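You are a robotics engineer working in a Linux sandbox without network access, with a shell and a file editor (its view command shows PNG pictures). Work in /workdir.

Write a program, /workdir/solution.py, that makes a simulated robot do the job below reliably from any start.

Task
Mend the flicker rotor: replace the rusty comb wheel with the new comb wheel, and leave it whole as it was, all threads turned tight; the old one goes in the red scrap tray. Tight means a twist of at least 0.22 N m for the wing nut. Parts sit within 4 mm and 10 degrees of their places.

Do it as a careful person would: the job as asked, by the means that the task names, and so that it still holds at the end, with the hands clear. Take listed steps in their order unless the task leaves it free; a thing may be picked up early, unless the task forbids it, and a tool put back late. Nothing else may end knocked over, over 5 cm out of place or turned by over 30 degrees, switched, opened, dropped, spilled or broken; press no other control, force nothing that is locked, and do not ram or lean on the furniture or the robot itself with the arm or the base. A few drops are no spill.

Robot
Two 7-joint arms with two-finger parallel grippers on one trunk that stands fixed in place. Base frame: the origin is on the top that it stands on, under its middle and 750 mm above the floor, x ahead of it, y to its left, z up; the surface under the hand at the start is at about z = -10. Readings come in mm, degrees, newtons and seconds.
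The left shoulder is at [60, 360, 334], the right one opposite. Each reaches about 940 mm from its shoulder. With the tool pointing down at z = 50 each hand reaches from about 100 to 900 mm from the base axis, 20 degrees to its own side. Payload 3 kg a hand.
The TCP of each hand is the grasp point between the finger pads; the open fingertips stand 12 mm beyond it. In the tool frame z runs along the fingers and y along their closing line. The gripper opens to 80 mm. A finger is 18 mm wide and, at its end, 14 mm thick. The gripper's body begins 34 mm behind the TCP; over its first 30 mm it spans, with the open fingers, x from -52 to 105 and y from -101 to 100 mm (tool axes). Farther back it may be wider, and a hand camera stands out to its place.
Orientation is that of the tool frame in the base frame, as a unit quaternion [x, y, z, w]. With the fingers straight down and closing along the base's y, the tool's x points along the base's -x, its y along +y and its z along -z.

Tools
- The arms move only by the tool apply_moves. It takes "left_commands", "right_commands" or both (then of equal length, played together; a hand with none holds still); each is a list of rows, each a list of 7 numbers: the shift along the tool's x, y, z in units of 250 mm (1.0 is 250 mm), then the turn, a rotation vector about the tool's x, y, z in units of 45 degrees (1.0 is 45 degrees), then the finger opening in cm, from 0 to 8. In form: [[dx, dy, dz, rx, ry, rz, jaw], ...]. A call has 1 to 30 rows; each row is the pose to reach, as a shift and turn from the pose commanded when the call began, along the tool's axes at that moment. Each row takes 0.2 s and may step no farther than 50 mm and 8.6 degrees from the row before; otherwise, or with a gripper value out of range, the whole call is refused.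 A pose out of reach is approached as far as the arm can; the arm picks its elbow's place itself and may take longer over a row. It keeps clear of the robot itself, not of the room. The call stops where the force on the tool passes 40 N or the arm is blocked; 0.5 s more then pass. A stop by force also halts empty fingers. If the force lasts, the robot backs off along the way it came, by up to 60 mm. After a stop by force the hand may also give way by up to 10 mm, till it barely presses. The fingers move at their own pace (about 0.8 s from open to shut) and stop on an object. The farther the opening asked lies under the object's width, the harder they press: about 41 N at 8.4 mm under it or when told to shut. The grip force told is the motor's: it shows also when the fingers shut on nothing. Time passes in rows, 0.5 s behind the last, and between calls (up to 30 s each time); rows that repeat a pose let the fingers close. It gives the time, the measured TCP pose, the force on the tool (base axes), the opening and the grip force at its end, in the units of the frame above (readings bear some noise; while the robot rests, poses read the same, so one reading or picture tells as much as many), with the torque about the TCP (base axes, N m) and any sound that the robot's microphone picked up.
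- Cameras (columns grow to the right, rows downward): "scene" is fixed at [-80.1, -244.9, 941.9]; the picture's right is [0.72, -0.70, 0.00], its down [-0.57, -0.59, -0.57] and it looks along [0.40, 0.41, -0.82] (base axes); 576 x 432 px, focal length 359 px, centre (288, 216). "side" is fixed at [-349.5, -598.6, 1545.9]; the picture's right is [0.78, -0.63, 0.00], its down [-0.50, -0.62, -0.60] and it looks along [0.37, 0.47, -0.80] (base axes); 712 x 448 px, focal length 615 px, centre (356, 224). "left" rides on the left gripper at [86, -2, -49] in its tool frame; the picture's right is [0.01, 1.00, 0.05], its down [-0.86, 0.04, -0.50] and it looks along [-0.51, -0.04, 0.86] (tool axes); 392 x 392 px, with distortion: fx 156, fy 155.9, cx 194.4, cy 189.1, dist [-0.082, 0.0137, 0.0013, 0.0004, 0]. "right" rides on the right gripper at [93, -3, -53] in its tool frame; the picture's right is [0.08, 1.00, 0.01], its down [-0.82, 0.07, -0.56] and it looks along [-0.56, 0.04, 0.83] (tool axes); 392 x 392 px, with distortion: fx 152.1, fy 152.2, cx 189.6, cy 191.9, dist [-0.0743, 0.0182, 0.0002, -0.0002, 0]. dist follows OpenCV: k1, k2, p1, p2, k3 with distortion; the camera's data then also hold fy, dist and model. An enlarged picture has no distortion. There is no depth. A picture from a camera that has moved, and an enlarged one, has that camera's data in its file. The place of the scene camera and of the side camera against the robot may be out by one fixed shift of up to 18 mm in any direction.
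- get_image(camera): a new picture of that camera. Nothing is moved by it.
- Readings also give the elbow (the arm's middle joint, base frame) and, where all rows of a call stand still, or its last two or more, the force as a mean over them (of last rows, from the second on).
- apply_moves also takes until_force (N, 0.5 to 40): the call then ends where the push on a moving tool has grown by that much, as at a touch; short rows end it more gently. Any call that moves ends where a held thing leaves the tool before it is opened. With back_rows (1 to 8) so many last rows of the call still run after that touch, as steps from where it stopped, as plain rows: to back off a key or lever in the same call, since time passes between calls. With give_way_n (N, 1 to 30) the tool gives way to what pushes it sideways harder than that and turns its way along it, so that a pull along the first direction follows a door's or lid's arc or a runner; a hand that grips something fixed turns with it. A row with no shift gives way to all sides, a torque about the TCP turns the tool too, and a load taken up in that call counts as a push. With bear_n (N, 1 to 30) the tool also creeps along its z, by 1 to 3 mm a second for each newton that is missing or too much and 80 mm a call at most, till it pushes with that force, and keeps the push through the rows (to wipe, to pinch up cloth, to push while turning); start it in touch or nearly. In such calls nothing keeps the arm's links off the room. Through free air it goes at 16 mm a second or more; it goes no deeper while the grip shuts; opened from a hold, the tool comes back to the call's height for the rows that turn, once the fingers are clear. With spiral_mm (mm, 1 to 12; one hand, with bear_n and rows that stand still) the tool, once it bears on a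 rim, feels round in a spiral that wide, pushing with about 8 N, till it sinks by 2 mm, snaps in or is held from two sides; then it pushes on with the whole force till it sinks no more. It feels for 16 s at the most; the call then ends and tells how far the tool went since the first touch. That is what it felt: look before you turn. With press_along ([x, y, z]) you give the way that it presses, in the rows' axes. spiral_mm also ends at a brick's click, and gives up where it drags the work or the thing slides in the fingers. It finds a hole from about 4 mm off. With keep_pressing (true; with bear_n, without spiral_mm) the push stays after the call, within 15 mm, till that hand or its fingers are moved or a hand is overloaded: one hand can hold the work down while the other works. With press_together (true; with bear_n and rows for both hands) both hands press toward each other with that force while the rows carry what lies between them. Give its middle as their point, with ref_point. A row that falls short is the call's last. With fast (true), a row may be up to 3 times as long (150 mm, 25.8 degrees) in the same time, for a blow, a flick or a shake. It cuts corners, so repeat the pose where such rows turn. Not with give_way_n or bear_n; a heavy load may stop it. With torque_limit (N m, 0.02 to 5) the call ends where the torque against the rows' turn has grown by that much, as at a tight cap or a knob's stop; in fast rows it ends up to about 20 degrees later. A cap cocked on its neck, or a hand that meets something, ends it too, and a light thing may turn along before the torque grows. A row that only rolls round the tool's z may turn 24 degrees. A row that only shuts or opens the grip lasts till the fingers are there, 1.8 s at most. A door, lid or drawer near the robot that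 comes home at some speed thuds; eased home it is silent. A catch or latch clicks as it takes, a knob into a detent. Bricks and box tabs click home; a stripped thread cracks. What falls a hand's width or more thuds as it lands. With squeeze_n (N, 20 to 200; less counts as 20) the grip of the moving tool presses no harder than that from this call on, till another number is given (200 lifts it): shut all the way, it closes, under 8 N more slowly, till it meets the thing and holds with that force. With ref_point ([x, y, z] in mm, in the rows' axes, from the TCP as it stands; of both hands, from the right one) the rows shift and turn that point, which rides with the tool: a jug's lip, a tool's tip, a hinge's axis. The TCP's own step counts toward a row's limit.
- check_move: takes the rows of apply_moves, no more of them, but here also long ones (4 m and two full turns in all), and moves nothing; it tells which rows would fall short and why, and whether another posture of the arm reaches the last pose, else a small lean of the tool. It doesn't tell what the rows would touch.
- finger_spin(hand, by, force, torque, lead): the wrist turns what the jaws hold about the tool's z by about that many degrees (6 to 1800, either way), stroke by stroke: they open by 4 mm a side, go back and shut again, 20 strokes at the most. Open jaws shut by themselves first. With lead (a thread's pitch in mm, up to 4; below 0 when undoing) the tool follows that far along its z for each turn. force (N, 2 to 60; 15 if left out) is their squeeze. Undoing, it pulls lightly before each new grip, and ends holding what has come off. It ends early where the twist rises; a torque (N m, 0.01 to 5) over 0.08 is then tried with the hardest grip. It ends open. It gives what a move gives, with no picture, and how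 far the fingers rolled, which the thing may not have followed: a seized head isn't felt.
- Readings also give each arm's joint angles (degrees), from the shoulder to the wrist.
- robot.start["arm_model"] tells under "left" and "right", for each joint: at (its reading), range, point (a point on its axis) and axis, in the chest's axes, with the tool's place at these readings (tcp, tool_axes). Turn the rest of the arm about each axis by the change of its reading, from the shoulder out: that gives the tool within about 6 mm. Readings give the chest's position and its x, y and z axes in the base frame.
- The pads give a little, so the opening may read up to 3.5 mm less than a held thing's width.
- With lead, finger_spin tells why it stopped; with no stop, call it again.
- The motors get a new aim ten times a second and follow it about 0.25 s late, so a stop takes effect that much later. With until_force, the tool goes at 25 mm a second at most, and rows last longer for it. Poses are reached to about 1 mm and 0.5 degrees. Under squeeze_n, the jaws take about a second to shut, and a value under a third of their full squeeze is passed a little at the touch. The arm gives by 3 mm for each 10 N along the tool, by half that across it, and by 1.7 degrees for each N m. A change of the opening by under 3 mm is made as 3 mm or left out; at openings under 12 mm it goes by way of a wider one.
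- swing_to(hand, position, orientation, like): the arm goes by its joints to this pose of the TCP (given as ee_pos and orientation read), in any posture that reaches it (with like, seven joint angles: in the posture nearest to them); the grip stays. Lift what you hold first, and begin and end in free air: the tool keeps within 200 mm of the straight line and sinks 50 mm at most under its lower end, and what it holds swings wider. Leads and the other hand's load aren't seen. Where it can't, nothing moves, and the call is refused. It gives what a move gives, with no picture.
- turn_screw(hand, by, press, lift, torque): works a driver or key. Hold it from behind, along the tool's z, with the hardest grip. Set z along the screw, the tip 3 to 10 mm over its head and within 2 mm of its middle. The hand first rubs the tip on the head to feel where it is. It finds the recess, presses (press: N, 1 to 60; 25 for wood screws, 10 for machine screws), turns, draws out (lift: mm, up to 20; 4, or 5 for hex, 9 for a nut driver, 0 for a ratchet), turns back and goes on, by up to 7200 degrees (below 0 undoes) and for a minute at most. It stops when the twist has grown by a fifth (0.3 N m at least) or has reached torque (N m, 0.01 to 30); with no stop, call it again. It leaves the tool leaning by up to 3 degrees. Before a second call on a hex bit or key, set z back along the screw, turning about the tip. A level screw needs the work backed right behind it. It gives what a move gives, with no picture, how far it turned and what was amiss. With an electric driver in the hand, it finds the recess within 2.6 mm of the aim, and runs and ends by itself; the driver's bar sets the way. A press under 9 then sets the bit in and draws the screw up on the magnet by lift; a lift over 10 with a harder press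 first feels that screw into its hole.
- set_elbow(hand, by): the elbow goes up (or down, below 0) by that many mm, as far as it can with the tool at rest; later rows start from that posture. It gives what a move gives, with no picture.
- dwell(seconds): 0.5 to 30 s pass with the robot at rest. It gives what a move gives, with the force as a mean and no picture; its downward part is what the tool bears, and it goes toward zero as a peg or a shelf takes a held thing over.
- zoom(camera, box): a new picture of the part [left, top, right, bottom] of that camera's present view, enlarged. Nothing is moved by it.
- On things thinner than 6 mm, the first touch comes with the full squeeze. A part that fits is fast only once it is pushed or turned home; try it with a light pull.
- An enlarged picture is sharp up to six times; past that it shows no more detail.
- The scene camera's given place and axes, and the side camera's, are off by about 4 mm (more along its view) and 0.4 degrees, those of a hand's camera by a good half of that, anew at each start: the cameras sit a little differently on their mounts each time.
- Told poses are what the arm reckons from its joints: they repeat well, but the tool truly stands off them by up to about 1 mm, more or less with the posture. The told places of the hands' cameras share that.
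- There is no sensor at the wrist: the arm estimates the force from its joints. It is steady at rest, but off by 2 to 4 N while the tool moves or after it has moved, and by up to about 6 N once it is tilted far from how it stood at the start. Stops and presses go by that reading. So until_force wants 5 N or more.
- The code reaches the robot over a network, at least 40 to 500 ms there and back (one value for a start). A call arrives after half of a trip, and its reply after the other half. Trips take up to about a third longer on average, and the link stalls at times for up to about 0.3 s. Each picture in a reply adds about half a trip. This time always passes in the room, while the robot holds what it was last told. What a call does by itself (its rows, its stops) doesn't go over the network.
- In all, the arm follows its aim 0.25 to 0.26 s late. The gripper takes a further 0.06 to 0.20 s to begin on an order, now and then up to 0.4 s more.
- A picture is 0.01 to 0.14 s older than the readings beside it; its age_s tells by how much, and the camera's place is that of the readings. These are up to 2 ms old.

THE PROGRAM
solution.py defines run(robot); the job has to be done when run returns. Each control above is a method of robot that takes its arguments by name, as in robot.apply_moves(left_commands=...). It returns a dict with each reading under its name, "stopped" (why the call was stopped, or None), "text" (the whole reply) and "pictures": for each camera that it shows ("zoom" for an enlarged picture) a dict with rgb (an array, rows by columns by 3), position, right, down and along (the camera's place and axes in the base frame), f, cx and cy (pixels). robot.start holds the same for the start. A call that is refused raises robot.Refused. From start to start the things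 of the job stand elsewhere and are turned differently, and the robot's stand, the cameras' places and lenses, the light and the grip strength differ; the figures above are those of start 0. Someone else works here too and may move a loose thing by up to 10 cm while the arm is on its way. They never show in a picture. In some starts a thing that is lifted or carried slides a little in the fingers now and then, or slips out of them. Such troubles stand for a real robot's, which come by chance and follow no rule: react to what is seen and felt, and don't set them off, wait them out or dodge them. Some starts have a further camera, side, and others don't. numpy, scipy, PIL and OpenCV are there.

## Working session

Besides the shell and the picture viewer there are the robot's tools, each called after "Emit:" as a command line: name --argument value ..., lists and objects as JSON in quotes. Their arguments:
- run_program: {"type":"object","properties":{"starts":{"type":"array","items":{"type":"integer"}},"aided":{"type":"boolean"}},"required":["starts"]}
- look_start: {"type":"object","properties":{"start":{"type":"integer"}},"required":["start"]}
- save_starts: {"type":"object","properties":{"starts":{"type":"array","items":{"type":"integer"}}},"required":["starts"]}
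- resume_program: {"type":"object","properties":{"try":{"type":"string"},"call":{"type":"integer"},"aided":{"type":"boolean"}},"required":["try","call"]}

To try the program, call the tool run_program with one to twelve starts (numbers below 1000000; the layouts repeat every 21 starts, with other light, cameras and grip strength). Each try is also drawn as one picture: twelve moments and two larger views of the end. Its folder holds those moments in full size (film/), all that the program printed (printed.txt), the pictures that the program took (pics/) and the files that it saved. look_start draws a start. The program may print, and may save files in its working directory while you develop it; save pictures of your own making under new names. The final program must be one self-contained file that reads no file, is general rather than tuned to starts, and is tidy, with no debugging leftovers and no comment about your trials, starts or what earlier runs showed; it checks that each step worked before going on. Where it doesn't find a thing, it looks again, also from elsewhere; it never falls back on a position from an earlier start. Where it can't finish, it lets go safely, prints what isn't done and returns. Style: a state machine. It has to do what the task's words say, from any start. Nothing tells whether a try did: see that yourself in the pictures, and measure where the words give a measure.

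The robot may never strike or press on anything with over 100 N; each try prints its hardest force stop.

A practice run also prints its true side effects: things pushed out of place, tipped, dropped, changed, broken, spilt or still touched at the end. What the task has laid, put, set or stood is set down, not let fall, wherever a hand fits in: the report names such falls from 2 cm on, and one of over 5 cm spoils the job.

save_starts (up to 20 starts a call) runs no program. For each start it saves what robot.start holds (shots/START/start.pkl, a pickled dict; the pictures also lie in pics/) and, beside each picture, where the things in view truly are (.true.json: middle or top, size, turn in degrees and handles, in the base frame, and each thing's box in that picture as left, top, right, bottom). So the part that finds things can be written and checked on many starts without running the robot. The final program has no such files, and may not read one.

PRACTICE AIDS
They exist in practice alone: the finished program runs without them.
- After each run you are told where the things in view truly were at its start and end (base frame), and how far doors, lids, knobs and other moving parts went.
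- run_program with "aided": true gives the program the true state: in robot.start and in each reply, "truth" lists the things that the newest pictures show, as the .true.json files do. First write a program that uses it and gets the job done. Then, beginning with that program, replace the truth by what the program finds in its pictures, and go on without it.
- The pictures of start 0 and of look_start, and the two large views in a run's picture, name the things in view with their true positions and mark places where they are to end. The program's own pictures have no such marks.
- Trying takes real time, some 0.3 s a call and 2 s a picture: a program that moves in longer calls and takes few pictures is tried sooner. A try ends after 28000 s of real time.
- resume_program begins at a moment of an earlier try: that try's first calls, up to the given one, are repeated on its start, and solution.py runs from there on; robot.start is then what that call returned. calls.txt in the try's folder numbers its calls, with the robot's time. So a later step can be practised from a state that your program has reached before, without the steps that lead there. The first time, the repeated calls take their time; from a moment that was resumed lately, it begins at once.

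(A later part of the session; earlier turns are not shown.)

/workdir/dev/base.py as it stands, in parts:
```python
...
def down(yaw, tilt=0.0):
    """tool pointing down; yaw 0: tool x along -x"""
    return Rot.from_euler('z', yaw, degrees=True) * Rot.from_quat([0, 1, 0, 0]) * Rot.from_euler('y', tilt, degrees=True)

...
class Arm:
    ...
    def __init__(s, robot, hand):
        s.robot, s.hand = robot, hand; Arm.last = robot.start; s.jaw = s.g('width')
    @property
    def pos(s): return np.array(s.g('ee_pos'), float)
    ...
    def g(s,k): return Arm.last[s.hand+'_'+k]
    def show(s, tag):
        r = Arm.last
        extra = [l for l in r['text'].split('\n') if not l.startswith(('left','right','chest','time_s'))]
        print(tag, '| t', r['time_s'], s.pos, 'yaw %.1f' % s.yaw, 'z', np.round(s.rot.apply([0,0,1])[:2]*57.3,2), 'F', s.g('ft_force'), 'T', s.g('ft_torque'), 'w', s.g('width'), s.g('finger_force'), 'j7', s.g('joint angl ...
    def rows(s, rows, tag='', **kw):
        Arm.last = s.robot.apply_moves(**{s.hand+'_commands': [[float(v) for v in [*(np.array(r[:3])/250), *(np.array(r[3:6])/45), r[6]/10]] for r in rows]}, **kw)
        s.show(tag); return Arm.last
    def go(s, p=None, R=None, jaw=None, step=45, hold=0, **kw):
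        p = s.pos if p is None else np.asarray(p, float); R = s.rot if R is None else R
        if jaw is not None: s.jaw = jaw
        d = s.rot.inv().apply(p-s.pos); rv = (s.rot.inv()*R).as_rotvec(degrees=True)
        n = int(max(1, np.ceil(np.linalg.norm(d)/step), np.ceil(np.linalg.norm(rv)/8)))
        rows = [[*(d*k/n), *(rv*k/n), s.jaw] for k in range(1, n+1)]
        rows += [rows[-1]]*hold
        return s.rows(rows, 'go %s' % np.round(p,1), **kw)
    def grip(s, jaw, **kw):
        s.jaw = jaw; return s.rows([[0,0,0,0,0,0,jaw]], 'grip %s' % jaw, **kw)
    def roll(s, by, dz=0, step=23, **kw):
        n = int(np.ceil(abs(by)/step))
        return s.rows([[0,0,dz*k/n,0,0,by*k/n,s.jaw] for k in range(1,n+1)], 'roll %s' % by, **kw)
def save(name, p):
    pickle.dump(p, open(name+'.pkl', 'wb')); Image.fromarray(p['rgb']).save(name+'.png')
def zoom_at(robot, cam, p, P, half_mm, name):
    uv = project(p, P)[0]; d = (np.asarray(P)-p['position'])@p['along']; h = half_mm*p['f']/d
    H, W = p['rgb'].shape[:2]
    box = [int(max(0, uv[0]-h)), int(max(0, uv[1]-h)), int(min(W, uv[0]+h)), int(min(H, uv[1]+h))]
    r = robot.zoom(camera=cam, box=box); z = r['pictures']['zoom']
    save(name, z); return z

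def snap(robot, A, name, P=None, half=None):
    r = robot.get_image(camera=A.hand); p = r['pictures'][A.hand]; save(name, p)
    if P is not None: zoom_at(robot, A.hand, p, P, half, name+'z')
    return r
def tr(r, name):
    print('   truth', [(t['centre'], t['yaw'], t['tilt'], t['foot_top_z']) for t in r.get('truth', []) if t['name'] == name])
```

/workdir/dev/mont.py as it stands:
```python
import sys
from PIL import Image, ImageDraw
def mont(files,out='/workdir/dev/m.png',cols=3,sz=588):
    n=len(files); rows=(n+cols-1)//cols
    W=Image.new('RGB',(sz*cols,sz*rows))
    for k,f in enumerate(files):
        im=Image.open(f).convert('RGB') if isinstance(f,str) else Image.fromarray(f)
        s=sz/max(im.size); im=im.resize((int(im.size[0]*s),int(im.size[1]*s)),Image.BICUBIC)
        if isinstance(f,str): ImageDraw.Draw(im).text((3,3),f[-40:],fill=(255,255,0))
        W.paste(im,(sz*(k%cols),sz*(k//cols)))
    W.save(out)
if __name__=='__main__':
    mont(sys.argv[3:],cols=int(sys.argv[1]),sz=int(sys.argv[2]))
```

```bash
cd /workdir/runs/003_start1; cut -c1-200 printed.txt; python3 /workdir/dev/mont.py 3 500 a.png b.png c.png az.png bz.png cz.png
```

```text
go [400. 560. 430.] | t 2.6 [400.7 558.7 429.3] yaw 0.1 z [0. 0.] F [2.3, 0.1, 1.1] T [0.0, 0.18, 0.11] w 80.0 0.1 j7 -21.8 None []
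go [364. 128. 330.] | t 6.1 [363.3 128.3 330. ] yaw 108.2 z [0.16 0.03] F [-0.2, -0.1, 0.4] T [0.0, 0.02, -0.06] w 80.0 0.0 j7 -48.4 None []
[36.2, 5.1, 22.6, 112.9, -2.3, 62.3, -48.4]
go [364. 128. 180.] | t 7.7 [363.5 128.2 179.7] yaw 107.6 z [-0.04 -0.25] F [0.7, -1.5, 1.5] T [0.04, 0.17, 0.02] w 60.1 0.1 j7 -43.1 None []
go [364. 128. 180.] | t 8.6 [364.9 127.6 180.7] yaw 108.1 z [-0.44  0.18] F [0.2, -1.6, 2.5] T [0.02, 0.02, 0.01] w 60.1 0.0 j7 -44.4 None []
go [364. 128. 180.] | t 9.5 [364.  128.4 179.5] yaw 108.1 z [0.32 0.05] F [0.8, -2.0, 2.0] T [0.1, 0.29, -0.01] w 60.1 0.0 j7 -43.4 None []
go [364. 128. 180.] | t 10.4 [363.5 127.8 180.7] yaw 108.1 z [0.32 0.05] F [0.0, -2.3, 1.8] T [0.14, 0.14, 0.02] w 60.1 0.0 j7 -43.4 None []
dwell | t 12.1 [363.5 127.9 180.6] yaw 108.1 z [0.32 0.05] F [0.0, -2.3, 1.9] T [0.13, 0.16, 0.02] w 60.1 0.0 j7 -43.4 None []
go [364. 128. 144.] | t 13.4 [363.6 127.6 143.7] yaw 107.6 z [-0.41  0.02] F [-1.7, -0.5, 2.9] T [-0.02, -0.1, 0.0] w 60.1 0.0 j7 -42.1 None []
go [364. 128. 144.] | t 14.3 [364.1 128.  144.4] yaw 108.1 z [ 0.25 -0.04] F [-1.7, -0.9, 2.4] T [0.07, -0.06, 0.0] w 60.1 0.0 j7 -41.8 None []
go [364. 128. 144.] | t 15.3 [364.6 128.1 143.8] yaw 108.1 z [-0.32 -0.05] F [1.1, -0.7, 2.4] T [0.01, 0.13, 0.01] w 60.1 0.0 j7 -42.5 None []
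grip 0 | t 17.4 [364.1 128.1 143.4] yaw 108.2 z [-0.32 -0.05] F [-1.2, -2.0, 2.6] T [0.03, 0.13, -0.06] w 16.2 35.2 j7 -42.4 None []
roll -180 | t 20.5 [363.7 128.8 144.3] yaw -71.7 z [-0.09  0.07] F [-2.2, 3.4, 3.7] T [-0.38, 0.01, -0.02] w 16.2 34.6 j7 -207.0 None []
   truth [([364.0, 128.0, 141.0], -73.0, 0, [130.0, 151.0])]
pull | t 22.1 [363.6 128.8 144.3] yaw -71.4 z [-0.03  0.16] F [-0.3, 2.7, 1.2] T [-0.33, 0.16, -0.05] w 16.2 35.2 j7 -205.8 stopped in row 3 (right hand): the force on the tool changed by as much as w
grip 60 | t 23.4 [364.7 127.6 144. ] yaw -72.0 z [-0.09  0.07] F [-0.9, 1.4, 1.4] T [-0.26, 0.05, -0.17] w 59.7 0.1 j7 -205.5 None []
roll 180 | t 25.7 [364.2 128.3 144. ] yaw 107.4 z [-0.39 -0.14] F [-1.4, -0.6, 0.1] T [-0.05, -0.06, -0.18] w 59.7 0.0 j7 -40.5 None []
go [364. 128. 145.] | t 26.6 [364.3 128.4 145.1] yaw 108.8 z [0.07 0.09] F [0.2, -0.7, 1.5] T [-0.05, 0.08, -0.09] w 59.7 0.0 j7 -41.5 None []
grip 0 | t 28.1 [364.2 128.2 144.9] yaw 108.8 z [0.07 0.09] F [-0.2, -1.0, 1.8] T [-0.05, 0.14, -0.02] w 16.2 34.5 j7 -41.5 None []
roll -180 | t 30.4 [363.9 128.7 145.7] yaw -70.9 z [0.33 0.47] F [-0.6, 2.1, 1.1] T [0.23, 0.34, -0.01] w 16.2 34.9 j7 -206.0 None []
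   truth [([364.0, 128.0, 141.0], 107.0, 0, [131.0, 152.0])]
pull | t 32.0 [363.9 128.7 145.7] yaw -71.0 z [0.33 0.47] F [0.6, -0.3, 1.1] T [0.2, 0.35, 0.01] w 16.2 35.4 j7 -205.8 stopped in row 3 (right hand): the force on the tool changed by as much as was as
grip 60 | t 33.4 [364.3 128.2 145.5] yaw -71.6 z [0.27 0.37] F [0.4, -1.1, 1.9] T [0.22, 0.33, -0.08] w 59.8 0.1 j7 -205.4 None []
roll 180 | t 35.7 [364.4 127.3 145.5] yaw 108.2 z [0.23 0.12] F [-0.5, 0.4, 2.4] T [-0.2, 0.17, -0.07] w 59.8 0.0 j7 -40.7 None []
go [364. 128. 146.] | t 36.6 [363.7 128.5 145.9] yaw 108.2 z [ 0.25 -0.04] F [0.3, 0.3, 3.0] T [-0.06, 0.13, -0.06] w 59.8 0.0 j7 -40.5 None []
grip 0 | t 38.8 [363.9 128.5 145.9] yaw 108.2 z [ 0.25 -0.04] F [1.6, 1.0, 3.3] T [-0.06, 0.14, -0.08] w 16.2 34.6 j7 -40.5 None []
roll -180 | t 41.2 [364.1 128.5 146.6] yaw -71.4 z [-0.09  0.07] F [1.6, 0.4, 2.0] T [-0.01, 0.15, -0.2] w 16.2 35.1 j7 -205.5 None []
   truth [([364.0, 128.0, 142.0], -73.0, 0, [131.0, 153.0])]
pull | t 42.9 [364.1 128.5 146.6] yaw -71.6 z [-0.09  0.07] F [0.9, 0.2, 2.0] T [-0.03, 0.15, -0.15] w 16.2 35.0 j7 -204.8 stopped in row 3 (right hand): the force on the tool changed by as much as wa
grip 60 | t 44.9 [364.1 128.2 145.4] yaw -71.6 z [-0.25  0.04] F [1.0, 0.2, 1.5] T [0.0, 0.15, -0.04] w 60.2 0.1 j7 -204.7 None []
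roll 180 | t 47.2 [364.  128.4 146.3] yaw 108.1 z [0. 0.] F [-1.1, 0.0, 1.9] T [-0.15, 0.03, -0.03] w 60.2 0.1 j7 -40.1 None []
go [364. 128. 147.] | t 48.1 [364.2 128.4 146.3] yaw 108.5 z [0. 0.] F [-1.1, -0.5, 2.1] T [-0.04, 0.03, -0.08] w 60.2 0.1 j7 -40.5 None []
grip 0 | t 49.6 [364.  128.4 147. ] yaw 108.2 z [0. 0.] F [-1.6, 0.1, 2.1] T [-0.11, 0.07, -0.06] w 16.2 35.2 j7 -40.2 None []
roll -180 | t 52.0 [364.1 128.7 148. ] yaw -71.4 z [0. 0.] F [0.5, -1.4, 4.3] T [-0.01, 0.3, -0.15] w 16.2 35.2 j7 -204.6 None []
   truth [([364.0, 128.0, 143.0], 107.0, 0, [132.0, 153.0])]
pull | t 53.8 [364.1 128.7 148. ] yaw -71.6 z [0.16 0.03] F [1.3, -0.4, 1.6] T [0.01, 0.31, -0.08] w 16.2 34.7 j7 -204.5 stopped in row 4 (right hand): the force on the tool changed by as much as was 
grip 60 | t 55.0 [364.  128.7 147.9] yaw -71.6 z [0. 0.] F [1.0, -0.6, 1.8] T [0.02, 0.28, -0.11] w 59.8 0.0 j7 -204.6 None []
roll 180 | t 57.4 [363.8 128.3 147.9] yaw 108.1 z [0.13 0.19] F [-0.7, -0.6, 1.1] T [-0.02, 0.03, -0.12] w 59.8 0.0 j7 -40.0 None []
go [364. 128. 148.] | t 58.2 [364.1 128.3 148. ] yaw 108.4 z [-0.32 -0.05] F [-0.9, -0.6, 1.5] T [0.01, -0.02, -0.04] w 59.8 0.1 j7 -40.6 None []
grip 0 | t 59.8 [364.1 128.3 147.9] yaw 108.1 z [-0.32 -0.05] F [-0.7, -0.5, 1.9] T [-0.01, -0.04, -0.04] w 16.2 35.3 j7 -40.3 None []
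roll -180 | t 62.1 [363.8 128.3 148.3] yaw -71.7 z [0. 0.] F [-0.9, 1.6, 1.7] T [0.01, 0.1, -0.03] w 16.2 34.6 j7 -204.5 None []
   truth [([364.0, 128.0, 143.0], -73.0, 0, [133.0, 154.0])]
pull | t 63.8 [363.8 128.4 148.3] yaw -71.6 z [-0.09  0.07] F [-0.2, -0.7, 1.8] T [-0.01, 0.07, 0.0] w 16.2 35.1 j7 -204.5 stopped in row 3 (right hand): the force on the tool changed by as much as wa
grip 60 | t 65.5 [364.2 127.8 148.1] yaw -71.6 z [0. 0.] F [-0.9, -0.5, 2.2] T [0.05, -0.03, 0.03] w 60.5 0.1 j7 -204.6 None []
roll 180 | t 67.8 [364.  127.5 148.5] yaw 108.0 z [-0.29 -0.21] F [-1.5, 0.4, 1.4] T [-0.1, -0.09, -0.14] w 60.5 0.0 j7 -40.0 None []
go [364. 128. 149.] | t 68.8 [363.4 128.2 149.4] yaw 108.1 z [0.13 0.19] F [-1.6, 0.3, 1.3] T [-0.21, -0.06, 0.09] w 60.5 0.0 j7 -39.9 None []
grip 0 | t 70.3 [363.8 128.2 149.2] yaw 108.1 z [0.07 0.09] F [-1.7, -0.8, 3.0] T [-0.29, 0.04, 0.04] w 16.2 34.8 j7 -39.9 None []
roll -180 | t 72.6 [364.  128.7 149.9] yaw -71.7 z [0.29 0.21] F [0.2, -0.3, 2.9] T [-0.13, 0.23, -0.03] w 16.2 35.0 j7 -204.2 None []
   truth [([364.0, 128.0, 144.0], 107.0, 0, [133.0, 154.0])]
pull | t 74.3 [363.9 128.7 149.9] yaw -71.9 z [0.13 0.19] F [0.4, 0.8, 1.0] T [-0.11, 0.27, -0.04] w 16.2 34.7 j7 -204.1 stopped in row 3 (right hand): the force on the tool changed by as much as was 
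grip 60 | t 76.0 [363.9 128.7 149.9] yaw -71.9 z [0.13 0.19] F [0.3, 0.8, 1.1] T [-0.11, 0.27, -0.04] w 59.7 0.1 j7 -204.1 None []
roll 180 | t 78.3 [364.3 127.8 150.1] yaw 107.5 z [-0.04 -0.25] F [-0.6, -0.3, 3.1] T [-0.01, 0.02, -0.01] w 59.7 0.2 j7 -39.3 None []
go [364. 128. 150.] | t 79.2 [363.6 128.5 149.9] yaw 108.8 z [0.2  0.28] F [-0.5, -1.0, 3.2] T [0.07, 0.11, -0.09] w 59.7 0.1 j7 -40.5 None []
grip 0 | t 80.5 [363.8 128.6 149.8] yaw 108.8 z [0.2  0.28] F [0.1, -0.8, 3.3] T [0.14, 0.11, -0.1] w 16.2 35.3 j7 -40.5 None []
roll -180 | t 82.8 [364.  128.  150.5] yaw -71.2 z [0.11 0.35] F [0.3, -3.0, 4.7] T [0.35, 0.28, -0.11] w 16.2 35.0 j7 -204.7 None []
   truth [([364.0, 128.0, 144.0], -74.0, 0, [134.0, 155.0])]
pull | t 84.5 [364.  128.  150.5] yaw -71.2 z [0.11 0.35] F [0.7, -2.1, 2.3] T [0.34, 0.23, -0.14] w 16.2 35.0 j7 -204.7 stopped in row 3 (right hand): the force on the tool changed by as much as was 
grip 60 | t 85.8 [363.9 128.  150.4] yaw -71.2 z [0.11 0.35] F [0.4, -2.2, 2.3] T [0.33, 0.23, -0.15] w 59.5 0.2 j7 -204.7 None []
roll 180 | t 88.1 [363.5 128.8 151.2] yaw 108.2 z [0.02 0.41] F [-0.2, 0.7, 2.1] T [-0.06, 0.13, -0.09] w 59.5 0.1 j7 -40.1 None []
go [364. 128. 151.] | t 89.0 [364.5 127.7 150.6] yaw 108.7 z [ 0.41 -0.01] F [-0.1, 0.6, 1.4] T [0.06, 0.17, -0.03] w 59.5 0.0 j7 -40.1 None []
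grip 0 | t 90.5 [364.2 127.7 150.5] yaw 108.3 z [ 0.35 -0.11] F [-1.0, 0.4, 2.6] T [-0.02, 0.23, -0.06] w 16.2 34.5 j7 -39.7 None []
roll -180 | t 92.8 [363.8 129.  151.4] yaw -71.2 z [0.29 0.21] F [-2.8, 1.7, 2.9] T [-0.14, 0.08, -0.06] w 16.2 35.0 j7 -204.6 None []
   truth [([364.0, 128.0, 145.0], 106.0, 0, [134.0, 156.0])]
pull | t 94.4 [363.8 129.  151.4] yaw -71.0 z [0.29 0.21] F [-2.4, 3.4, 1.3] T [-0.09, 0.02, -0.1] w 16.2 35.0 j7 -204.7 stopped in row 3 (right hand): the force on the tool changed by as much as was 
grip 60 | t 95.7 [364.7 127.8 151.2] yaw -71.4 z [0.16 0.03] F [-0.8, -0.1, 1.3] T [0.01, 0.03, -0.08] w 60.5 0.0 j7 -204.7 None []
roll 180 | t 98.1 [364.  127.4 151.5] yaw 108.0 z [ 0.03 -0.16] F [-0.8, 0.7, 2.4] T [-0.02, 0.14, 0.09] w 60.5 0.1 j7 -39.7 None []
go [364. 128. 152.] | t 99.0 [364.1 127.4 151.7] yaw 108.3 z [ 0.09 -0.07] F [-0.8, 0.7, 2.4] T [-0.02, 0.14, 0.09] w 60.5 0.0 j7 -40.0 None []
```

View /workdir/dev/m.png

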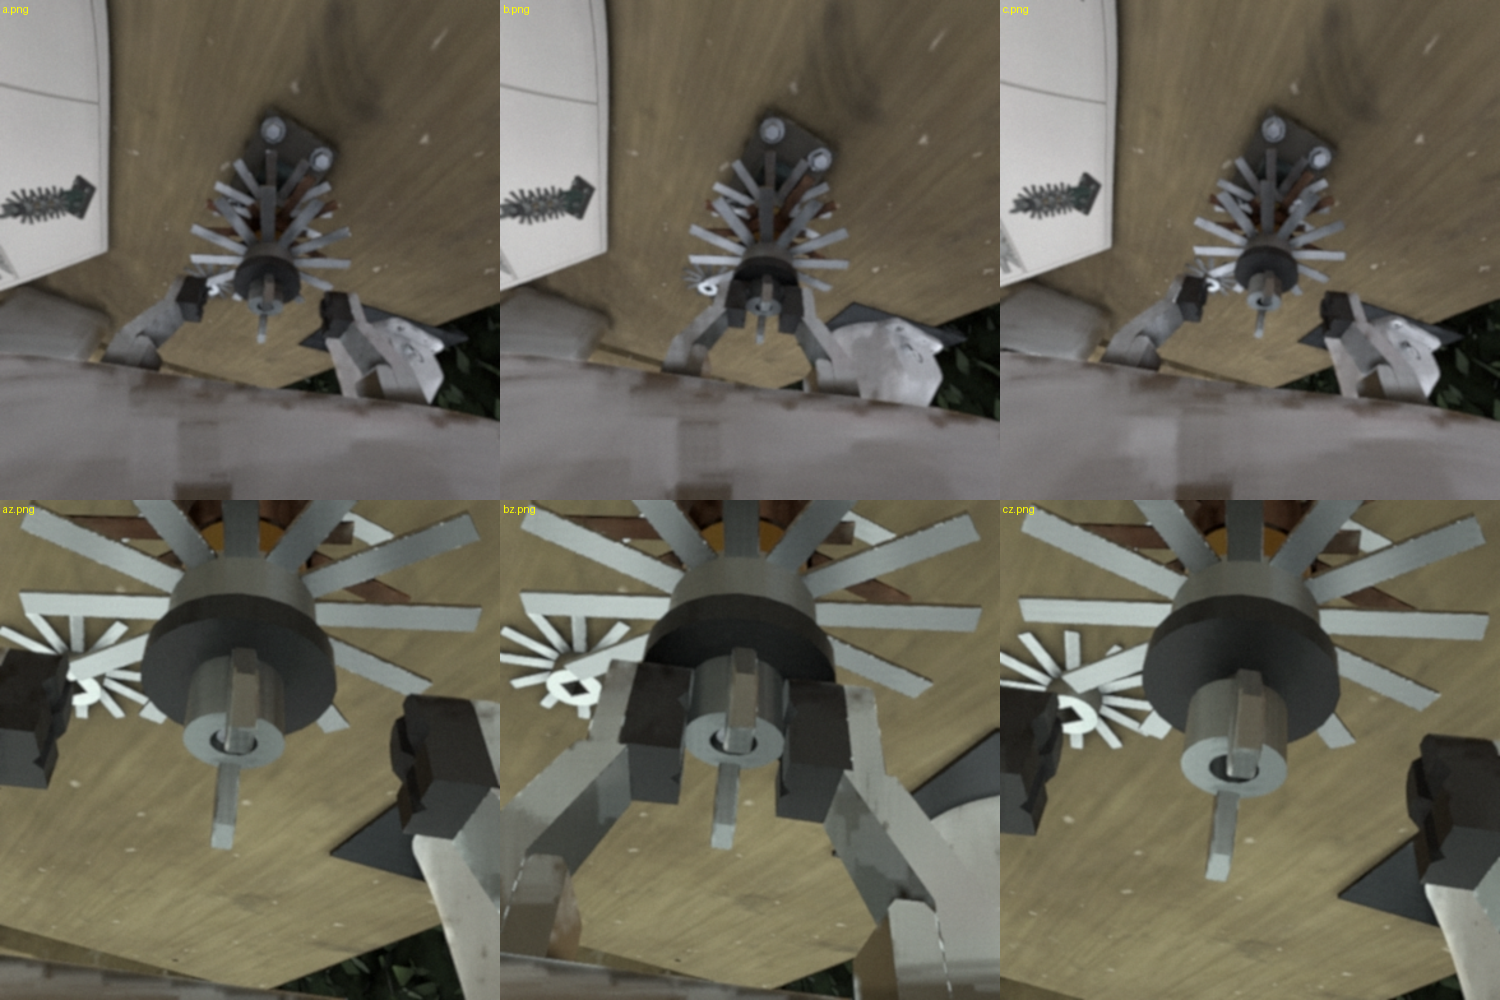

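```bash
cd /workdir; tail -4 runs/003_start1/calls.txt; cat dev/base.py > solution.py; cat >> solution.py <<'E'
def run(robot):
    c = np.array([364., 128., 140])
    A = Arm(robot, 'right'); A.jaw = 60
    yaw = 106
    z = 149
    for k in range(20):
        A.go([c[0], c[1], z], down(yaw))
        A.grip(0)
        A.roll(-180, dz=-0.6); z += 0.6
        z0 = A.pos[2]
        r = A.rows([[0,0,-2*i,0,0,0,0] for i in range(1,5)], 'pull', until_force=8)
        if not r['stopped'] and A.pos[2] > z0+6: break
        A.grip(60)
        A.roll(180)
    print('strokes', k+1)
    tr(snap(robot, A, 'c', c, 40), 'wing nut')
    A.go([c[0], c[1], 200])
    tr(snap(robot, A, 'd', [c[0], c[1], 135], 30), 'wing nut')
    def park(xy, ztcp):
        A.go([*xy, 200], down(0))
        A.go([*xy, ztcp+10], down(0))
        A.go([*xy, ztcp-8], down(0), step=2, until_force=6)
        A.grip(60)
        A.go([*xy, 70], down(0))
    park([400, -80], 11)
    tr(snap(robot, A, 'e', [400, -80, 5], 30), 'wing nut')
    for name, ztop, zg, xy, h in [('end disc', 130, 137, [400, -170], 6), ('comb wheel', 124, 125, [480, -290], 15), ('brass spacer', 108, 111, [330, -50], 12)]:
        A.go([A.pos[0], A.pos[1], 200], down(0))
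        A.go([c[0], c[1], 200], down(-6))
        A.go([c[0], c[1], zg], down(-6), step=20)
        A.grip(0)
        A.go([c[0], c[1], 200], down(-6), step=5, until_force=15)
        tr(snap(robot, A, 'h_'+name[:3], A.pos+[0,0,ztop-zg], 25), name)
        snap(robot, A, 's_'+name[:3], [c[0], c[1], 125], 30)
        park(xy, -3+h+zg-ztop)
        tr(snap(robot, A, 't_'+name[:3], [*xy, -3+h], 30), name)
    A.go([A.pos[0], A.pos[1], 200], down(0), jaw=80)
    A.go([c[0]-20, c[1]-80, 150], down(75, -30))
    snap(robot, A, 'side', [c[0], c[1], 120], 35)
    A.go([c[0], c[1], 200], down(0))
    snap(robot, A, 'top', [c[0], c[1], 120], 30)
E
```

```text
69 98.1 s apply_moves
70 99.0 s apply_moves
71 99.2 s get_image
72 99.6 s zoom
```

Emit:
resume_program --try "003_start1" --call 70 --aided true

```text
start 1: the program crashed; ended at 111 s after 12 calls; force stops 0; side effects: rotor nut is still touched; picture: runs/004_start1/film.png
truly, at the start (base frame, mm): comb wheel middle [364.0, 128.0, 62.0], turned -96.0 degrees; comb wheel middle [385.0, 320.0, 5.0], turned -135.0 degrees; comb wheel middle [364.0, 128.0, 116.0], turned -96.0 degrees; end disc middle [364.0, 128.0, 127.0], turned -96.0 degrees; wing nut middle [364.0, 128.0, 140.0], turned 108.0 degrees; rusty comb wheel middle [364.0, 128.0, 89.0], turned -96.0 degrees; red scrap tray inside top [259.0, -215.0, 1.0], turned -93.0 degrees; leaflet middle [625.0, 108.0, 129.0], turned -95.0 degrees
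truly, at the end (base frame, mm): comb wheel middle [364.0, 128.0, 62.0], turned -96.0 degrees; comb wheel middle [385.0, 320.0, 5.0], turned -135.0 degrees; brass spacer middle [364.0, 128.0, 103.0], turned -96.0 degrees; comb wheel middle [364.0, 128.0, 116.0], turned -96.0 degrees; end disc middle [364.0, 128.0, 127.0], turned -96.0 degrees; wing nut middle [374.0, 61.0, 193.0], turned -51.0 degrees; rusty comb wheel middle [364.0, 128.0, 89.0], turned -96.0 degrees; red scrap tray inside top [259.0, -215.0, 1.0], turned -93.0 degrees; leaflet middle [625.0, 108.0, 129.0], turned -95.0 degrees; red scrap tray middle [259.0, -215.0, 12.0], turned -93.0 degrees
go [364. 128. 149.] | t 99.9 [364.5 129.  149.5] yaw 106.3 z [ 0.09 -0.07] F [-0.5, 0.9, 2.5] T [-0.19, 0.11, 0.0] w 60.5 0.0 j7 -37.9 None []
grip 0 | t 101.4 [363.7 128.9 149.4] yaw 106.3 z [ 0.09 -0.07] F [-2.6, -0.5, 2.5] T [-0.12, 0.18, -0.01] w 16.2 34.9 j7 -38.0 None []
roll -180 | t 103.7 [364.4 128.3 150.1] yaw -73.7 z [-0.07 -0.09] F [-2.1, -4.0, 3.7] T [-0.07, 0.02, 0.04] w 16.2 34.7 j7 -202.2 None []
pull | t 105.2 [364.2 128.9 157.9] yaw -73.7 z [ 0.02 -0.16] F [-0.7, 0.0, 1.0] T [0.0, 0.13, 0.04] w 16.2 35.0 j7 -202.7 None []
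strokes 1
   truth [([364.0, 129.0, 153.0], -75.0, 0, [143.0, 164.0])]
go [364. 128. 200.] | t 106.9 [363.3 127.4 199.5] yaw -73.7 z [-0.07 -0.09] F [-1.0, 1.2, 1.5] T [-0.13, 0.1, 0.0] w 16.2 34.8 j7 -203.8 None []
   truth [([363.0, 128.0, 195.0], -75.0, 0, [185.0, 206.0])]
go [400. -80. 200.] | t 109.4 [375.2  61.3 200.6] yaw -50.6 z [ 0.1  -0.05] F [-2.0, 0.3, 1.8] T [-0.28, -0.03, -0.2] w 16.2 35.3 j7 -208.4 None []
go [400. -80.  21.] | t 110.3 [374.4  60.5 198.1] yaw -50.1 z [ 0.1  -0.05] F [-1.5, -0.2, 2.2] T [0.01, 0.05, 0.04] w 16.2 34.9 j7 -208.8 None []
Traceback (most recent call last):
  File "solution.py", line 89, in run
    park([400, -80], 11)
    ~~~~^^^^^^^^^^^^^^^^
  File "solution.py", line 86, in park
    A.go([*xy, ztcp-8], down(0), step=2, until_force=6)
    ~~~~^^^^^^^^^^^^^^^^^^^^^^^^^^^^^^^^^^^^^^^^^^^^^^^
  File "solution.py", line 44, in go
    return s.rows(rows, 'go %s' % np.round(p,1), **kw)
           ~~~~~~^^^^^^^^^^^^^^^^^^^^^^^^^^^^^^^^^^^^^
  File "solution.py", line 35, in rows
    Arm.last = s.robot.apply_moves(**{s.hand+'_commands': [[float(v) for v in [*(np.array(r[:3])/250), *(np.array(r[3:6])/45), r[6]/10]] for r in rows]}, **kw)
               ~~~~~~~~~~~~~~~~~~~^^^^^^^^^^^^^^^^^^^^^^^^^^^^^^^^^^^^^^^^^^^^^^^^^^^^^^^^^^^^^^^^^^^^^^^^^^^^^^^^^^^^^^^^^^^^^^^^^^^^^^^^^^^^^^^^^^^^^^^^^^^^^
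Refused: the rows must be a list of 1 to 30 entries
```

```bash
cd /workdir; cat runs/004_start1/calls.txt | tail -14; python3 - <<'E'
s=open('solution.py').read()
s=s.replace("    def park(xy, ztcp):","    A.roll(200)\n    def park(xy, ztcp):")
open('solution.py','w').write(s)
E
```

```text
68 95.7 s apply_moves
69 98.1 s apply_moves
70 99.0 s apply_moves
71 99.9 s apply_moves
72 101.4 s apply_moves
73 103.7 s apply_moves
74 105.2 s apply_moves
75 105.4 s get_image
76 105.8 s zoom
77 106.9 s apply_moves
78 107.1 s get_image
79 107.5 s zoom
80 109.4 s apply_moves
81 110.3 s apply_moves
```

Emit:
resume_program --try "003_start1" --call 70 --aided true

```text
start 1: the program ran to its end; ended at 196 s after 72 calls; force stops 0; side effects: none; picture: runs/005_start1/film.png
truly, at the start (base frame, mm): comb wheel middle [364.0, 128.0, 62.0], turned -96.0 degrees; comb wheel middle [385.0, 320.0, 5.0], turned -135.0 degrees; comb wheel middle [364.0, 128.0, 116.0], turned -96.0 degrees; end disc middle [364.0, 128.0, 127.0], turned -96.0 degrees; wing nut middle [364.0, 128.0, 140.0], turned 108.0 degrees; rusty comb wheel middle [364.0, 128.0, 89.0], turned -96.0 degrees; red scrap tray inside top [259.0, -215.0, 1.0], turned -93.0 degrees; leaflet middle [625.0, 108.0, 129.0], turned -95.0 degrees
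truly, at the end (base frame, mm): comb wheel middle [364.0, 128.0, 62.0], turned -96.0 degrees; brass spacer middle [364.0, 128.0, 76.0], turned -96.0 degrees; comb wheel middle [385.0, 320.0, 5.0], turned -135.0 degrees; brass spacer middle [330.0, -50.0, 3.0], turned -91.0 degrees; comb wheel middle [481.0, -291.0, 5.0], turned -90.0 degrees; end disc middle [401.0, -170.0, 0.0], turned -91.0 degrees; wing nut middle [400.0, -80.0, 8.0], turned -6.0 degrees; rusty comb wheel middle [364.0, 128.0, 89.0], turned -96.0 degrees; red scrap tray inside top [259.0, -215.0, 1.0], turned -93.0 degrees; leaflet middle [625.0, 108.0, 129.0], turned -95.0 degrees; red scrap tray middle [259.0, -215.0, 12.0], turned -93.0 degrees
7 14.8 None []
   truth [([364.0, 128.0, 62.0], -96.0, 0, [55.0, 70.0]), ([385.0, 320.0, 5.0], -135.0, 0, [-3.0, 12.0]), ([481.0, -291.0, 5.0], -90.0, 0, [-3.0, 12.0])]
go [ 479.4 -289.6  200. ] | t 166.3 [ 478.6 -290.2  200.7] yaw -0.3 z [0.12 0.23] F [-0.8, 0.0, 1.8] T [0.05, -0.01, -0.15] w 59.5 0.0 j7 7.3 None []
go [364. 128. 200.] | t 169.1 [363.  128.5 197.6] yaw -5.8 z [ 0.21 -0.35] F [-0.9, -1.4, 2.3] T [0.04, 0.06, -0.13] w 59.5 0.0 j7 73.9 None []
go [364. 128. 111.] | t 170.8 [363.9 127.7 111. ] yaw -5.8 z [-0.34  0.13] F [-1.0, 0.6, 3.3] T [-0.27, 0.02, -0.2] w 59.5 0.1 j7 78.6 None []
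grip 0 | t 172.1 [364.3 127.2 111.1] yaw -5.8 z [-0.34  0.13] F [-0.9, 0.1, 3.4] T [-0.13, 0.07, -0.09] w 26.9 34.9 j7 78.5 None []
go [364. 128. 200.] | t 176.4 [363.8 128.7 200. ] yaw -5.8 z [-0.01 -0.23] F [0.4, 1.4, 1.2] T [-0.09, 0.18, -0.03] w 26.9 35.1 j7 73.2 None []
   truth [([364.0, 128.0, 191.0], -96.0, 1, [185.0, 197.0])]
go [330. -50. 200.] | t 179.7 [328.6 -50.5 199.6] yaw -0.1 z [0.23 0.11] F [-0.5, 0.3, 2.5] T [-0.13, 0.18, -0.1] w 26.9 34.5 j7 41.4 None []
go [330. -50.  22.] | t 181.2 [330.1 -49.   22.1] yaw -0.2 z [0.23 0.11] F [-1.3, -0.7, 1.4] T [0.08, -0.06, 0.02] w 26.9 35.0 j7 74.6 None []
go [330. -50.   4.] | t 183.4 [330.2 -49.9  11.1] yaw -0.2 z [0.23 0.11] F [-1.4, -0.1, 2.8] T [-0.12, 0.05, 0.01] w 26.9 35.4 j7 76.0 stopped in row 8 (right hand): the force on the tool changed by as much as was asked; the commanded pose now lies on the row's line, as far along as the tool got ["stopped in row 8 (right hand): the force on the tool changed by as much as was asked; the commanded pose now lies on the row's line, as far along as the tool got"]
grip 60 | t 184.5 [330.2 -49.8  11. ] yaw -0.2 z [0.23 0.11] F [-1.5, 0.2, 2.7] T [-0.13, 0.04, 0.01] w 59.9 0.0 j7 76.0 None []
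go [330. -50.  70.] | t 185.6 [330.4 -49.9  70.8] yaw -0.2 z [-0.23 -0.23] F [0.5, -0.7, 1.8] T [-0.08, 0.08, -0.17] w 59.9 0.0 j7 64.6 None []
   truth [([364.0, 128.0, 76.0], -96.0, 0, [70.0, 82.0]), ([330.0, -50.0, 3.0], -91.0, 0, [-3.0, 9.0])]
go [330.4 -49.9 200. ] | t 187.8 [330.2 -50.7 199.6] yaw 0.3 z [-0.    0.11] F [0.8, -0.8, 3.0] T [0.06, 0.21, -0.08] w 80.0 0.0 j7 39.1 None []
go [344.  48. 150.] | t 191.4 [343.3  48.8 149.8] yaw 75.0 z [ 7.2  27.72] F [0.1, 0.1, 1.6] T [-0.15, 0.11, -0.22] w 80.0 0.1 j7 -83.5 None []
go [364. 128. 200.] | t 195.7 [364.9 128.  199.9] yaw 0.0 z [-0.23  0.  ] F [0.1, -0.1, 1.9] T [-0.17, 0.16, -0.04] w 80.0 0.1 j7 55.1 None []
```

```bash
cd /workdir/runs/005_start1; grep -E "truth|grip 0|stopped" printed.txt | cut -c1-170; python3 /workdir/dev/mont.py 4 440 dz.png ez.png h_endz.png t_endz.png s_endz.png h_comz.png s_comz.png t_comz.png h_braz.png t_braz.png sidez.png topz.png
```

```text
grip 0 | t 101.4 [363.7 128.9 149.4] yaw 106.3 z [ 0.09 -0.07] F [-2.6, -0.5, 2.5] T [-0.12, 0.18, -0.01] w 16.2 34.9 j7 -38.0 None []
   truth [([364.0, 129.0, 153.0], -75.0, 0, [143.0, 164.0])]
   truth [([364.0, 128.0, 195.0], -75.0, 0, [184.0, 206.0])]
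go [400. -80.   3.] | t 117.0 [400.  -80.2  11.9] yaw -0.2 z [0.   0.23] F [-0.5, -0.3, 2.6] T [-0.04, 0.05, 0.0] w 16.2 35.3 j7 56.5 stopped in row 7 (right hand): the f
   truth [([400.0, -80.0, 8.0], -6.0, 0, [-3.0, 18.0])]
grip 0 | t 126.3 [363.7 127.8 137.2] yaw -5.6 z [-0.11  0.01] F [-1.8, -0.3, 2.3] T [-0.14, -0.18, 0.0] w 35.4 34.6 j7 75.4 None []
   truth [([365.0, 128.0, 189.0], -97.0, 0, [187.0, 192.0])]
go [ 400. -170.    2.] | t 137.3 [ 400.7 -169.2   10.3] yaw 0.2 z [0.23 0.  ] F [-1.9, -0.8, 2.8] T [-0.07, -0.24, -0.06] w 35.4 34.9 j7 45.5 stopped in row 7 (right hand
   truth [([401.0, -170.0, 0.0], -91.0, 0, [-3.0, 3.0])]
grip 0 | t 148.0 [364.3 128.1 125.4] yaw -6.1 z [0.23 0.1 ] F [-1.1, 2.4, 3.3] T [0.0, 0.0, -0.06] w 29.6 34.6 j7 78.7 None []
   truth [([364.0, 128.0, 62.0], -96.0, 0, [55.0, 70.0]), ([385.0, 320.0, 5.0], -135.0, 0, [-3.0, 12.0]), ([364.0, 128.0, 191.0], -96.0, 0, [182.0, 199.0])]
go [ 480. -290.    5.] | t 161.9 [ 480.9 -290.8   14.1] yaw 0.1 z [ 0.23 -0.11] F [-0.6, 0.4, 2.2] T [-0.23, 0.04, -0.11] w 29.6 35.2 j7 18.7 stopped in row 8 (right hand
   truth [([364.0, 128.0, 62.0], -96.0, 0, [55.0, 70.0]), ([385.0, 320.0, 5.0], -135.0, 0, [-3.0, 12.0]), ([481.0, -291.0, 5.0], -90.0, 0, [-3.0, 12.0])]
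grip 0 | t 172.1 [364.3 127.2 111.1] yaw -5.8 z [-0.34  0.13] F [-0.9, 0.1, 3.4] T [-0.13, 0.07, -0.09] w 26.9 34.9 j7 78.5 None []
   truth [([364.0, 128.0, 191.0], -96.0, 1, [185.0, 197.0])]
go [330. -50.   4.] | t 183.4 [330.2 -49.9  11.1] yaw -0.2 z [0.23 0.11] F [-1.4, -0.1, 2.8] T [-0.12, 0.05, 0.01] w 26.9 35.4 j7 76.0 stopped in row 8 (right hand): the 
   truth [([364.0, 128.0, 76.0], -96.0, 0, [70.0, 82.0]), ([330.0, -50.0, 3.0], -91.0, 0, [-3.0, 9.0])]
```

View /workdir/dev/m.png

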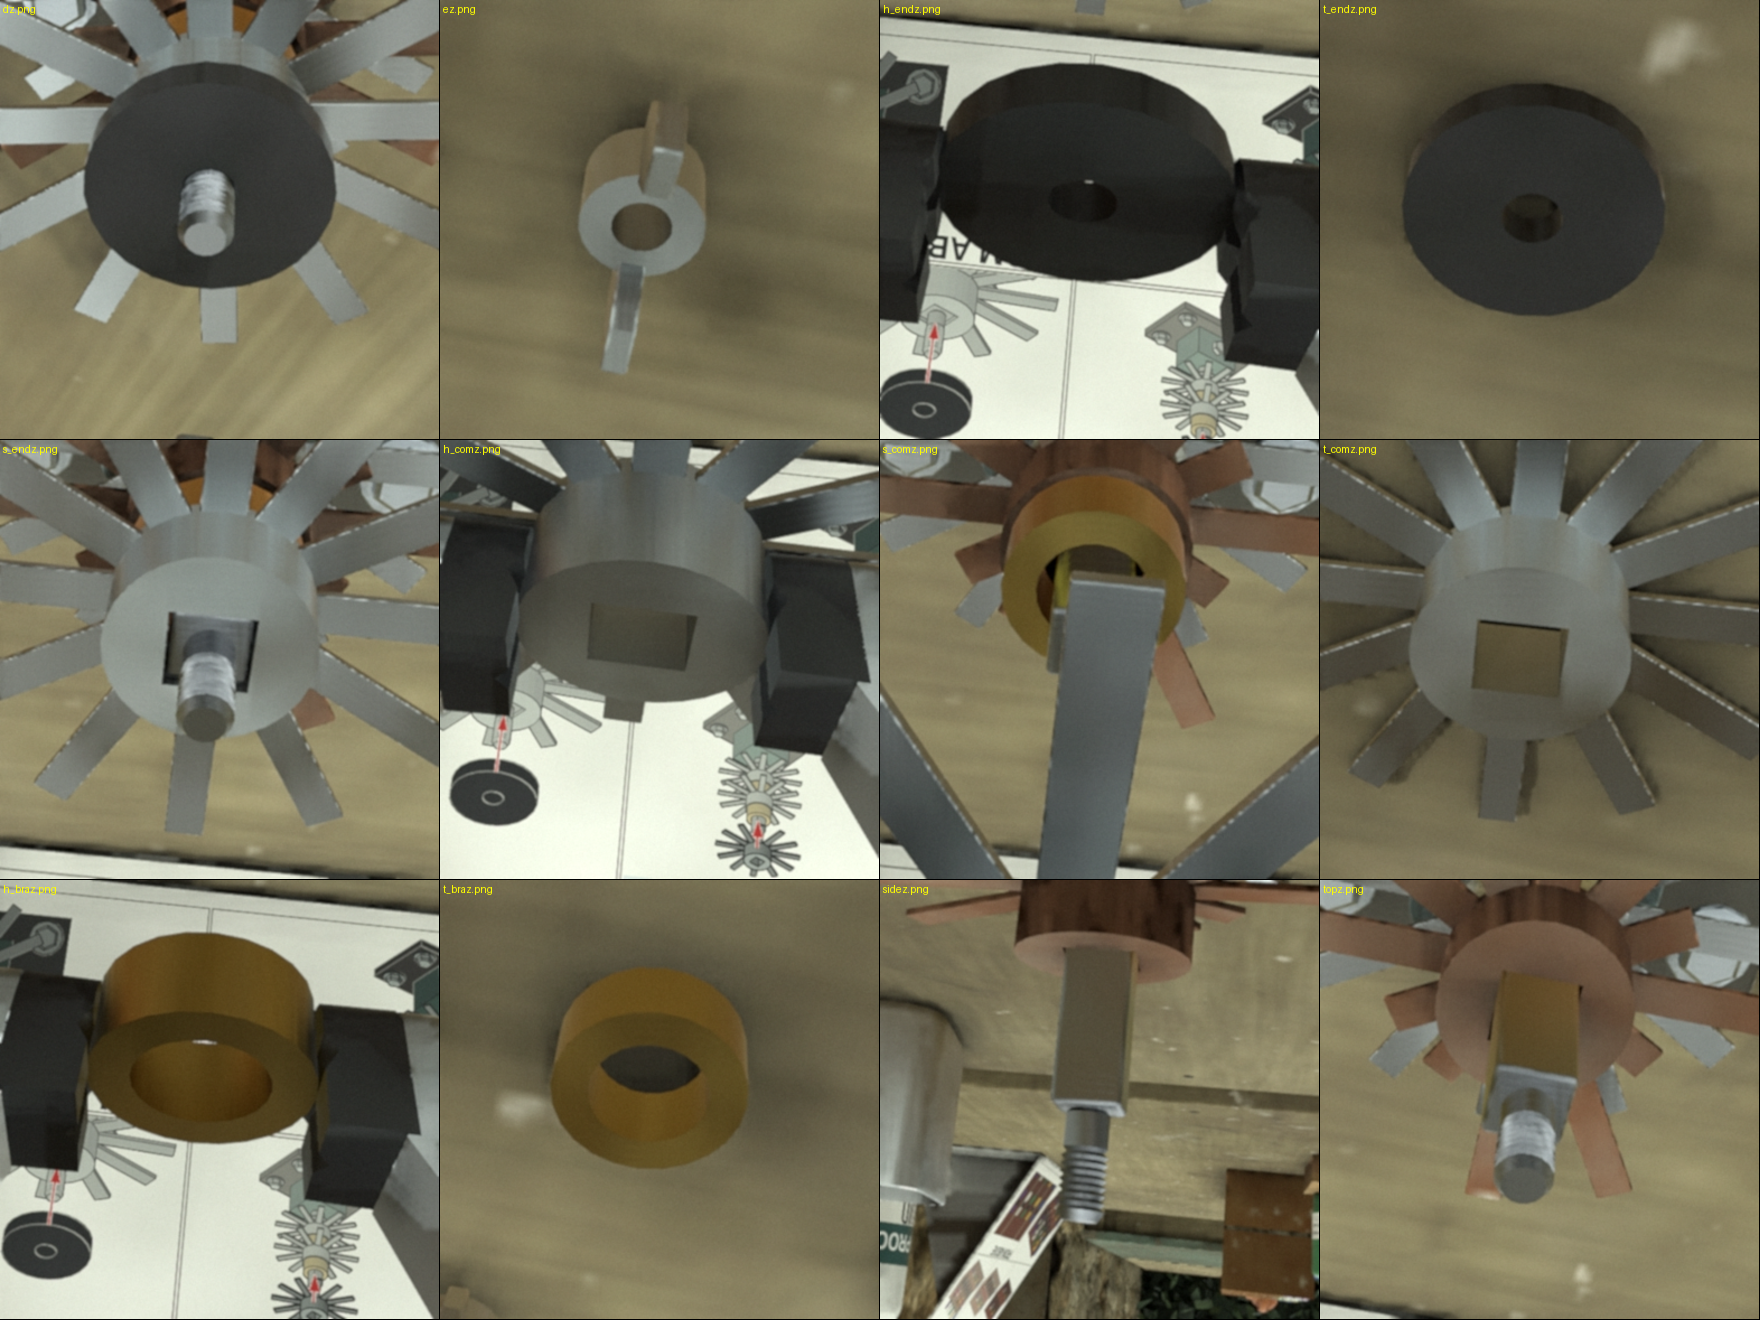

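```bash
cd /workdir; tail -3 runs/005_start1/calls.txt; python3 - <<'E'
s=open('dev/base.py').read()
a=s.index('    def rows(s'); b=s.index('def save(')
s=s[:a]+'''    def rows(s, rows, tag='', **kw):
        Arm.last = s.robot.apply_moves(**{s.hand+'_commands': s.fmt(rows)}, **kw)
        s.show(tag); return Arm.last
    def fmt(s, rows): return [[float(v) for v in [*(np.array(r[:3])/250), *(np.array(r[3:6])/45), r[6]/10]] for r in rows]
    def plan(s, p, yaw, tilt, step, n=None):
        R0 = down(s.cy, s.ct)
        pure = np.linalg.norm((p-s.cp)[:2]) < 1e-6 and tilt == s.ct == 0 and abs(p[2]-s.cp[2]) < 3
        n = n or int(max(1, np.ceil(np.linalg.norm(p-s.cp)/step), np.ceil(np.hypot(yaw-s.cy, tilt-s.ct)/(23 if pure else 8))))
        rows = []
        for k in range(1, n+1):
            t = k/n
            rv = [0,0,-(yaw-s.cy)*t] if tilt == s.ct == 0 else (R0.inv()*down(s.cy+(yaw-s.cy)*t, s.ct+(tilt-s.ct)*t)).as_rotvec(degrees=True)
            rows.append([*R0.inv().apply((p-s.cp)*t), *rv, s.jaw])
        return rows
    def check(s, p, yaw, tilt=0):
        r = s.robot.check_move(**{s.hand+'_commands': s.fmt(s.plan(np.array(p, float), yaw, tilt, 0, n=4))})
        print('check', p, yaw, {k: v for k, v in r.items() if not k.startswith(('left_', 'right_', 'chest'))})
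    def go(s, p=None, yaw=None, tilt=None, jaw=None, step=45, hold=0, n=None, **kw):
        p = s.cp if p is None else np.array(p, float); yaw = s.cy if yaw is None else yaw; tilt = s.ct if tilt is None else tilt
        if jaw is not None: s.jaw = jaw
        rows = s.plan(p, yaw, tilt, step, n)
        rows += [rows[-1]]*hold
        r = s.rows(rows, 'go %s %.0f %s' % (np.round(p,1), yaw, kw or ''), **kw)
        if r['stopped'] or 'bear_n' in kw or np.linalg.norm(s.pos-p) > 4:
            if 'torque_limit' in kw and 'bear_n' not in kw: pass
            else: s.cp = s.pos
            if yaw != s.cy: s.cy = (s.cy+yaw)/2 + (s.yaw-(s.cy+yaw)/2+180) % 360 - 180
        else: s.cp, s.cy, s.ct = p.copy(), yaw, tilt
        return r
    def grip(s, jaw, **kw):
        s.jaw = jaw; return s.rows([[0,0,0,0,0,0,jaw]], 'grip %s' % jaw, **kw)
'''+s[b:]
s=s.replace("s.jaw = s.g('width')","s.jaw = s.g('width') if s.g('finger_force') < 5 else 0; s.cp = s.pos; mid = 110 if hand == 'right' else -110; s.cy = mid+(s.yaw-mid+180) % 360-180; s.ct = 0")
s=s.replace("r['stopped'], extra)","(r['stopped'] or '')[:90], [e for e in extra if e != r['stopped']] or '')")
open('dev/base.py','w').write(s)
E
cat dev/base.py > solution.py; cat >> solution.py <<'E'
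def run(robot):
    c = np.array([364., 128.])
    A = Arm(robot, 'right')
    A.check([259,-215,30], 0); A.check([259,-215,30], 90); A.check([77,209,15], 90); A.check([385,320,15], 135); A.check([385,320,15], -135);A.check([900,320,15], 135)
    def T(n): tr(robot.get_image(camera='right'), n)
    A.go([*c, 200], 84, jaw=60); A.go([*c, 98], 84); A.grip(0); A.go([*c, 200], step=5)
    A.go([300, -190, 200], 84); A.go([280, -195, 30], 84); A.go([*A.cp[:2], 10], step=2, until_force=6); A.grip(50); A.go([300,-190,200]); T('rusty comb wheel')
    def fetch(xy, z, yaw):
        A.go([*xy, 200], yaw, jaw=60); A.go([*xy, z]); A.grip(0); A.go([*xy, 200]); A.go([*c, 200], 84)
    fetch([385, 320], 14, 135); T('comb wheel')
    for off, dyaw in [((0,0),0), ((1,0),0), ((1.5,0),0), ((0,1.5),0), ((2.2,0),0), ((0,0),4), ((0,0),8)]:
        print('--- wheel', off, dyaw)
        A.go([*(c+off), 165], 84+dyaw); A.go([*(c+off), 115], step=2, until_force=8); A.go([*A.cp[:2], 165], step=5)
    print('spiral')
    A.go([*(c+[2.2,1]), 165], 84); A.go([*A.cp[:2], 115], step=2, until_force=8)
    A.go(hold=3, bear_n=8, spiral_mm=4)
    A.go([*A.cp[:2], 92], step=2, until_force=8); T('comb wheel')
    A.grip(60); A.go([*c, 200])
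    fetch([330,-50], 11, 90); A.go([*c, 165]); A.go([*c, 105], step=2, until_force=8); T('brass spacer'); A.grip(60); A.go([*c, 200])
    fetch([481,-291], 14, 90); A.go([*c, 165]); A.go([*c, 115], step=2, until_force=8); T('comb wheel'); A.grip(60); A.go([*c, 200])
    fetch([401,-170], 10, 90); T('end disc')
    for off in [(0,0), (1,0), (-1,0), (0,1), (0,-1), (1.5,0), (0,1.5)]:
        print('--- disc', off)
        A.go([*(c+off), 160], 84); A.go([*(c+off), 130], step=2, until_force=6); T('end disc'); A.go([*A.cp[:2], 160], step=5)
    A.go([*(c+[2.2,1]), 160], 84); A.go([*A.cp[:2], 130], step=2, until_force=6)
    A.go(hold=3, bear_n=8, spiral_mm=4); T('end disc')
    A.go([*A.cp[:2], 130], step=2, until_force=8); T('end disc')
    A.grip(60); A.go([*c, 200])
    fetch([400,-80], 11, 174); T('wing nut')
E
```

```text
140 195.7 s apply_moves
141 195.9 s get_image
142 196.3 s zoom
```

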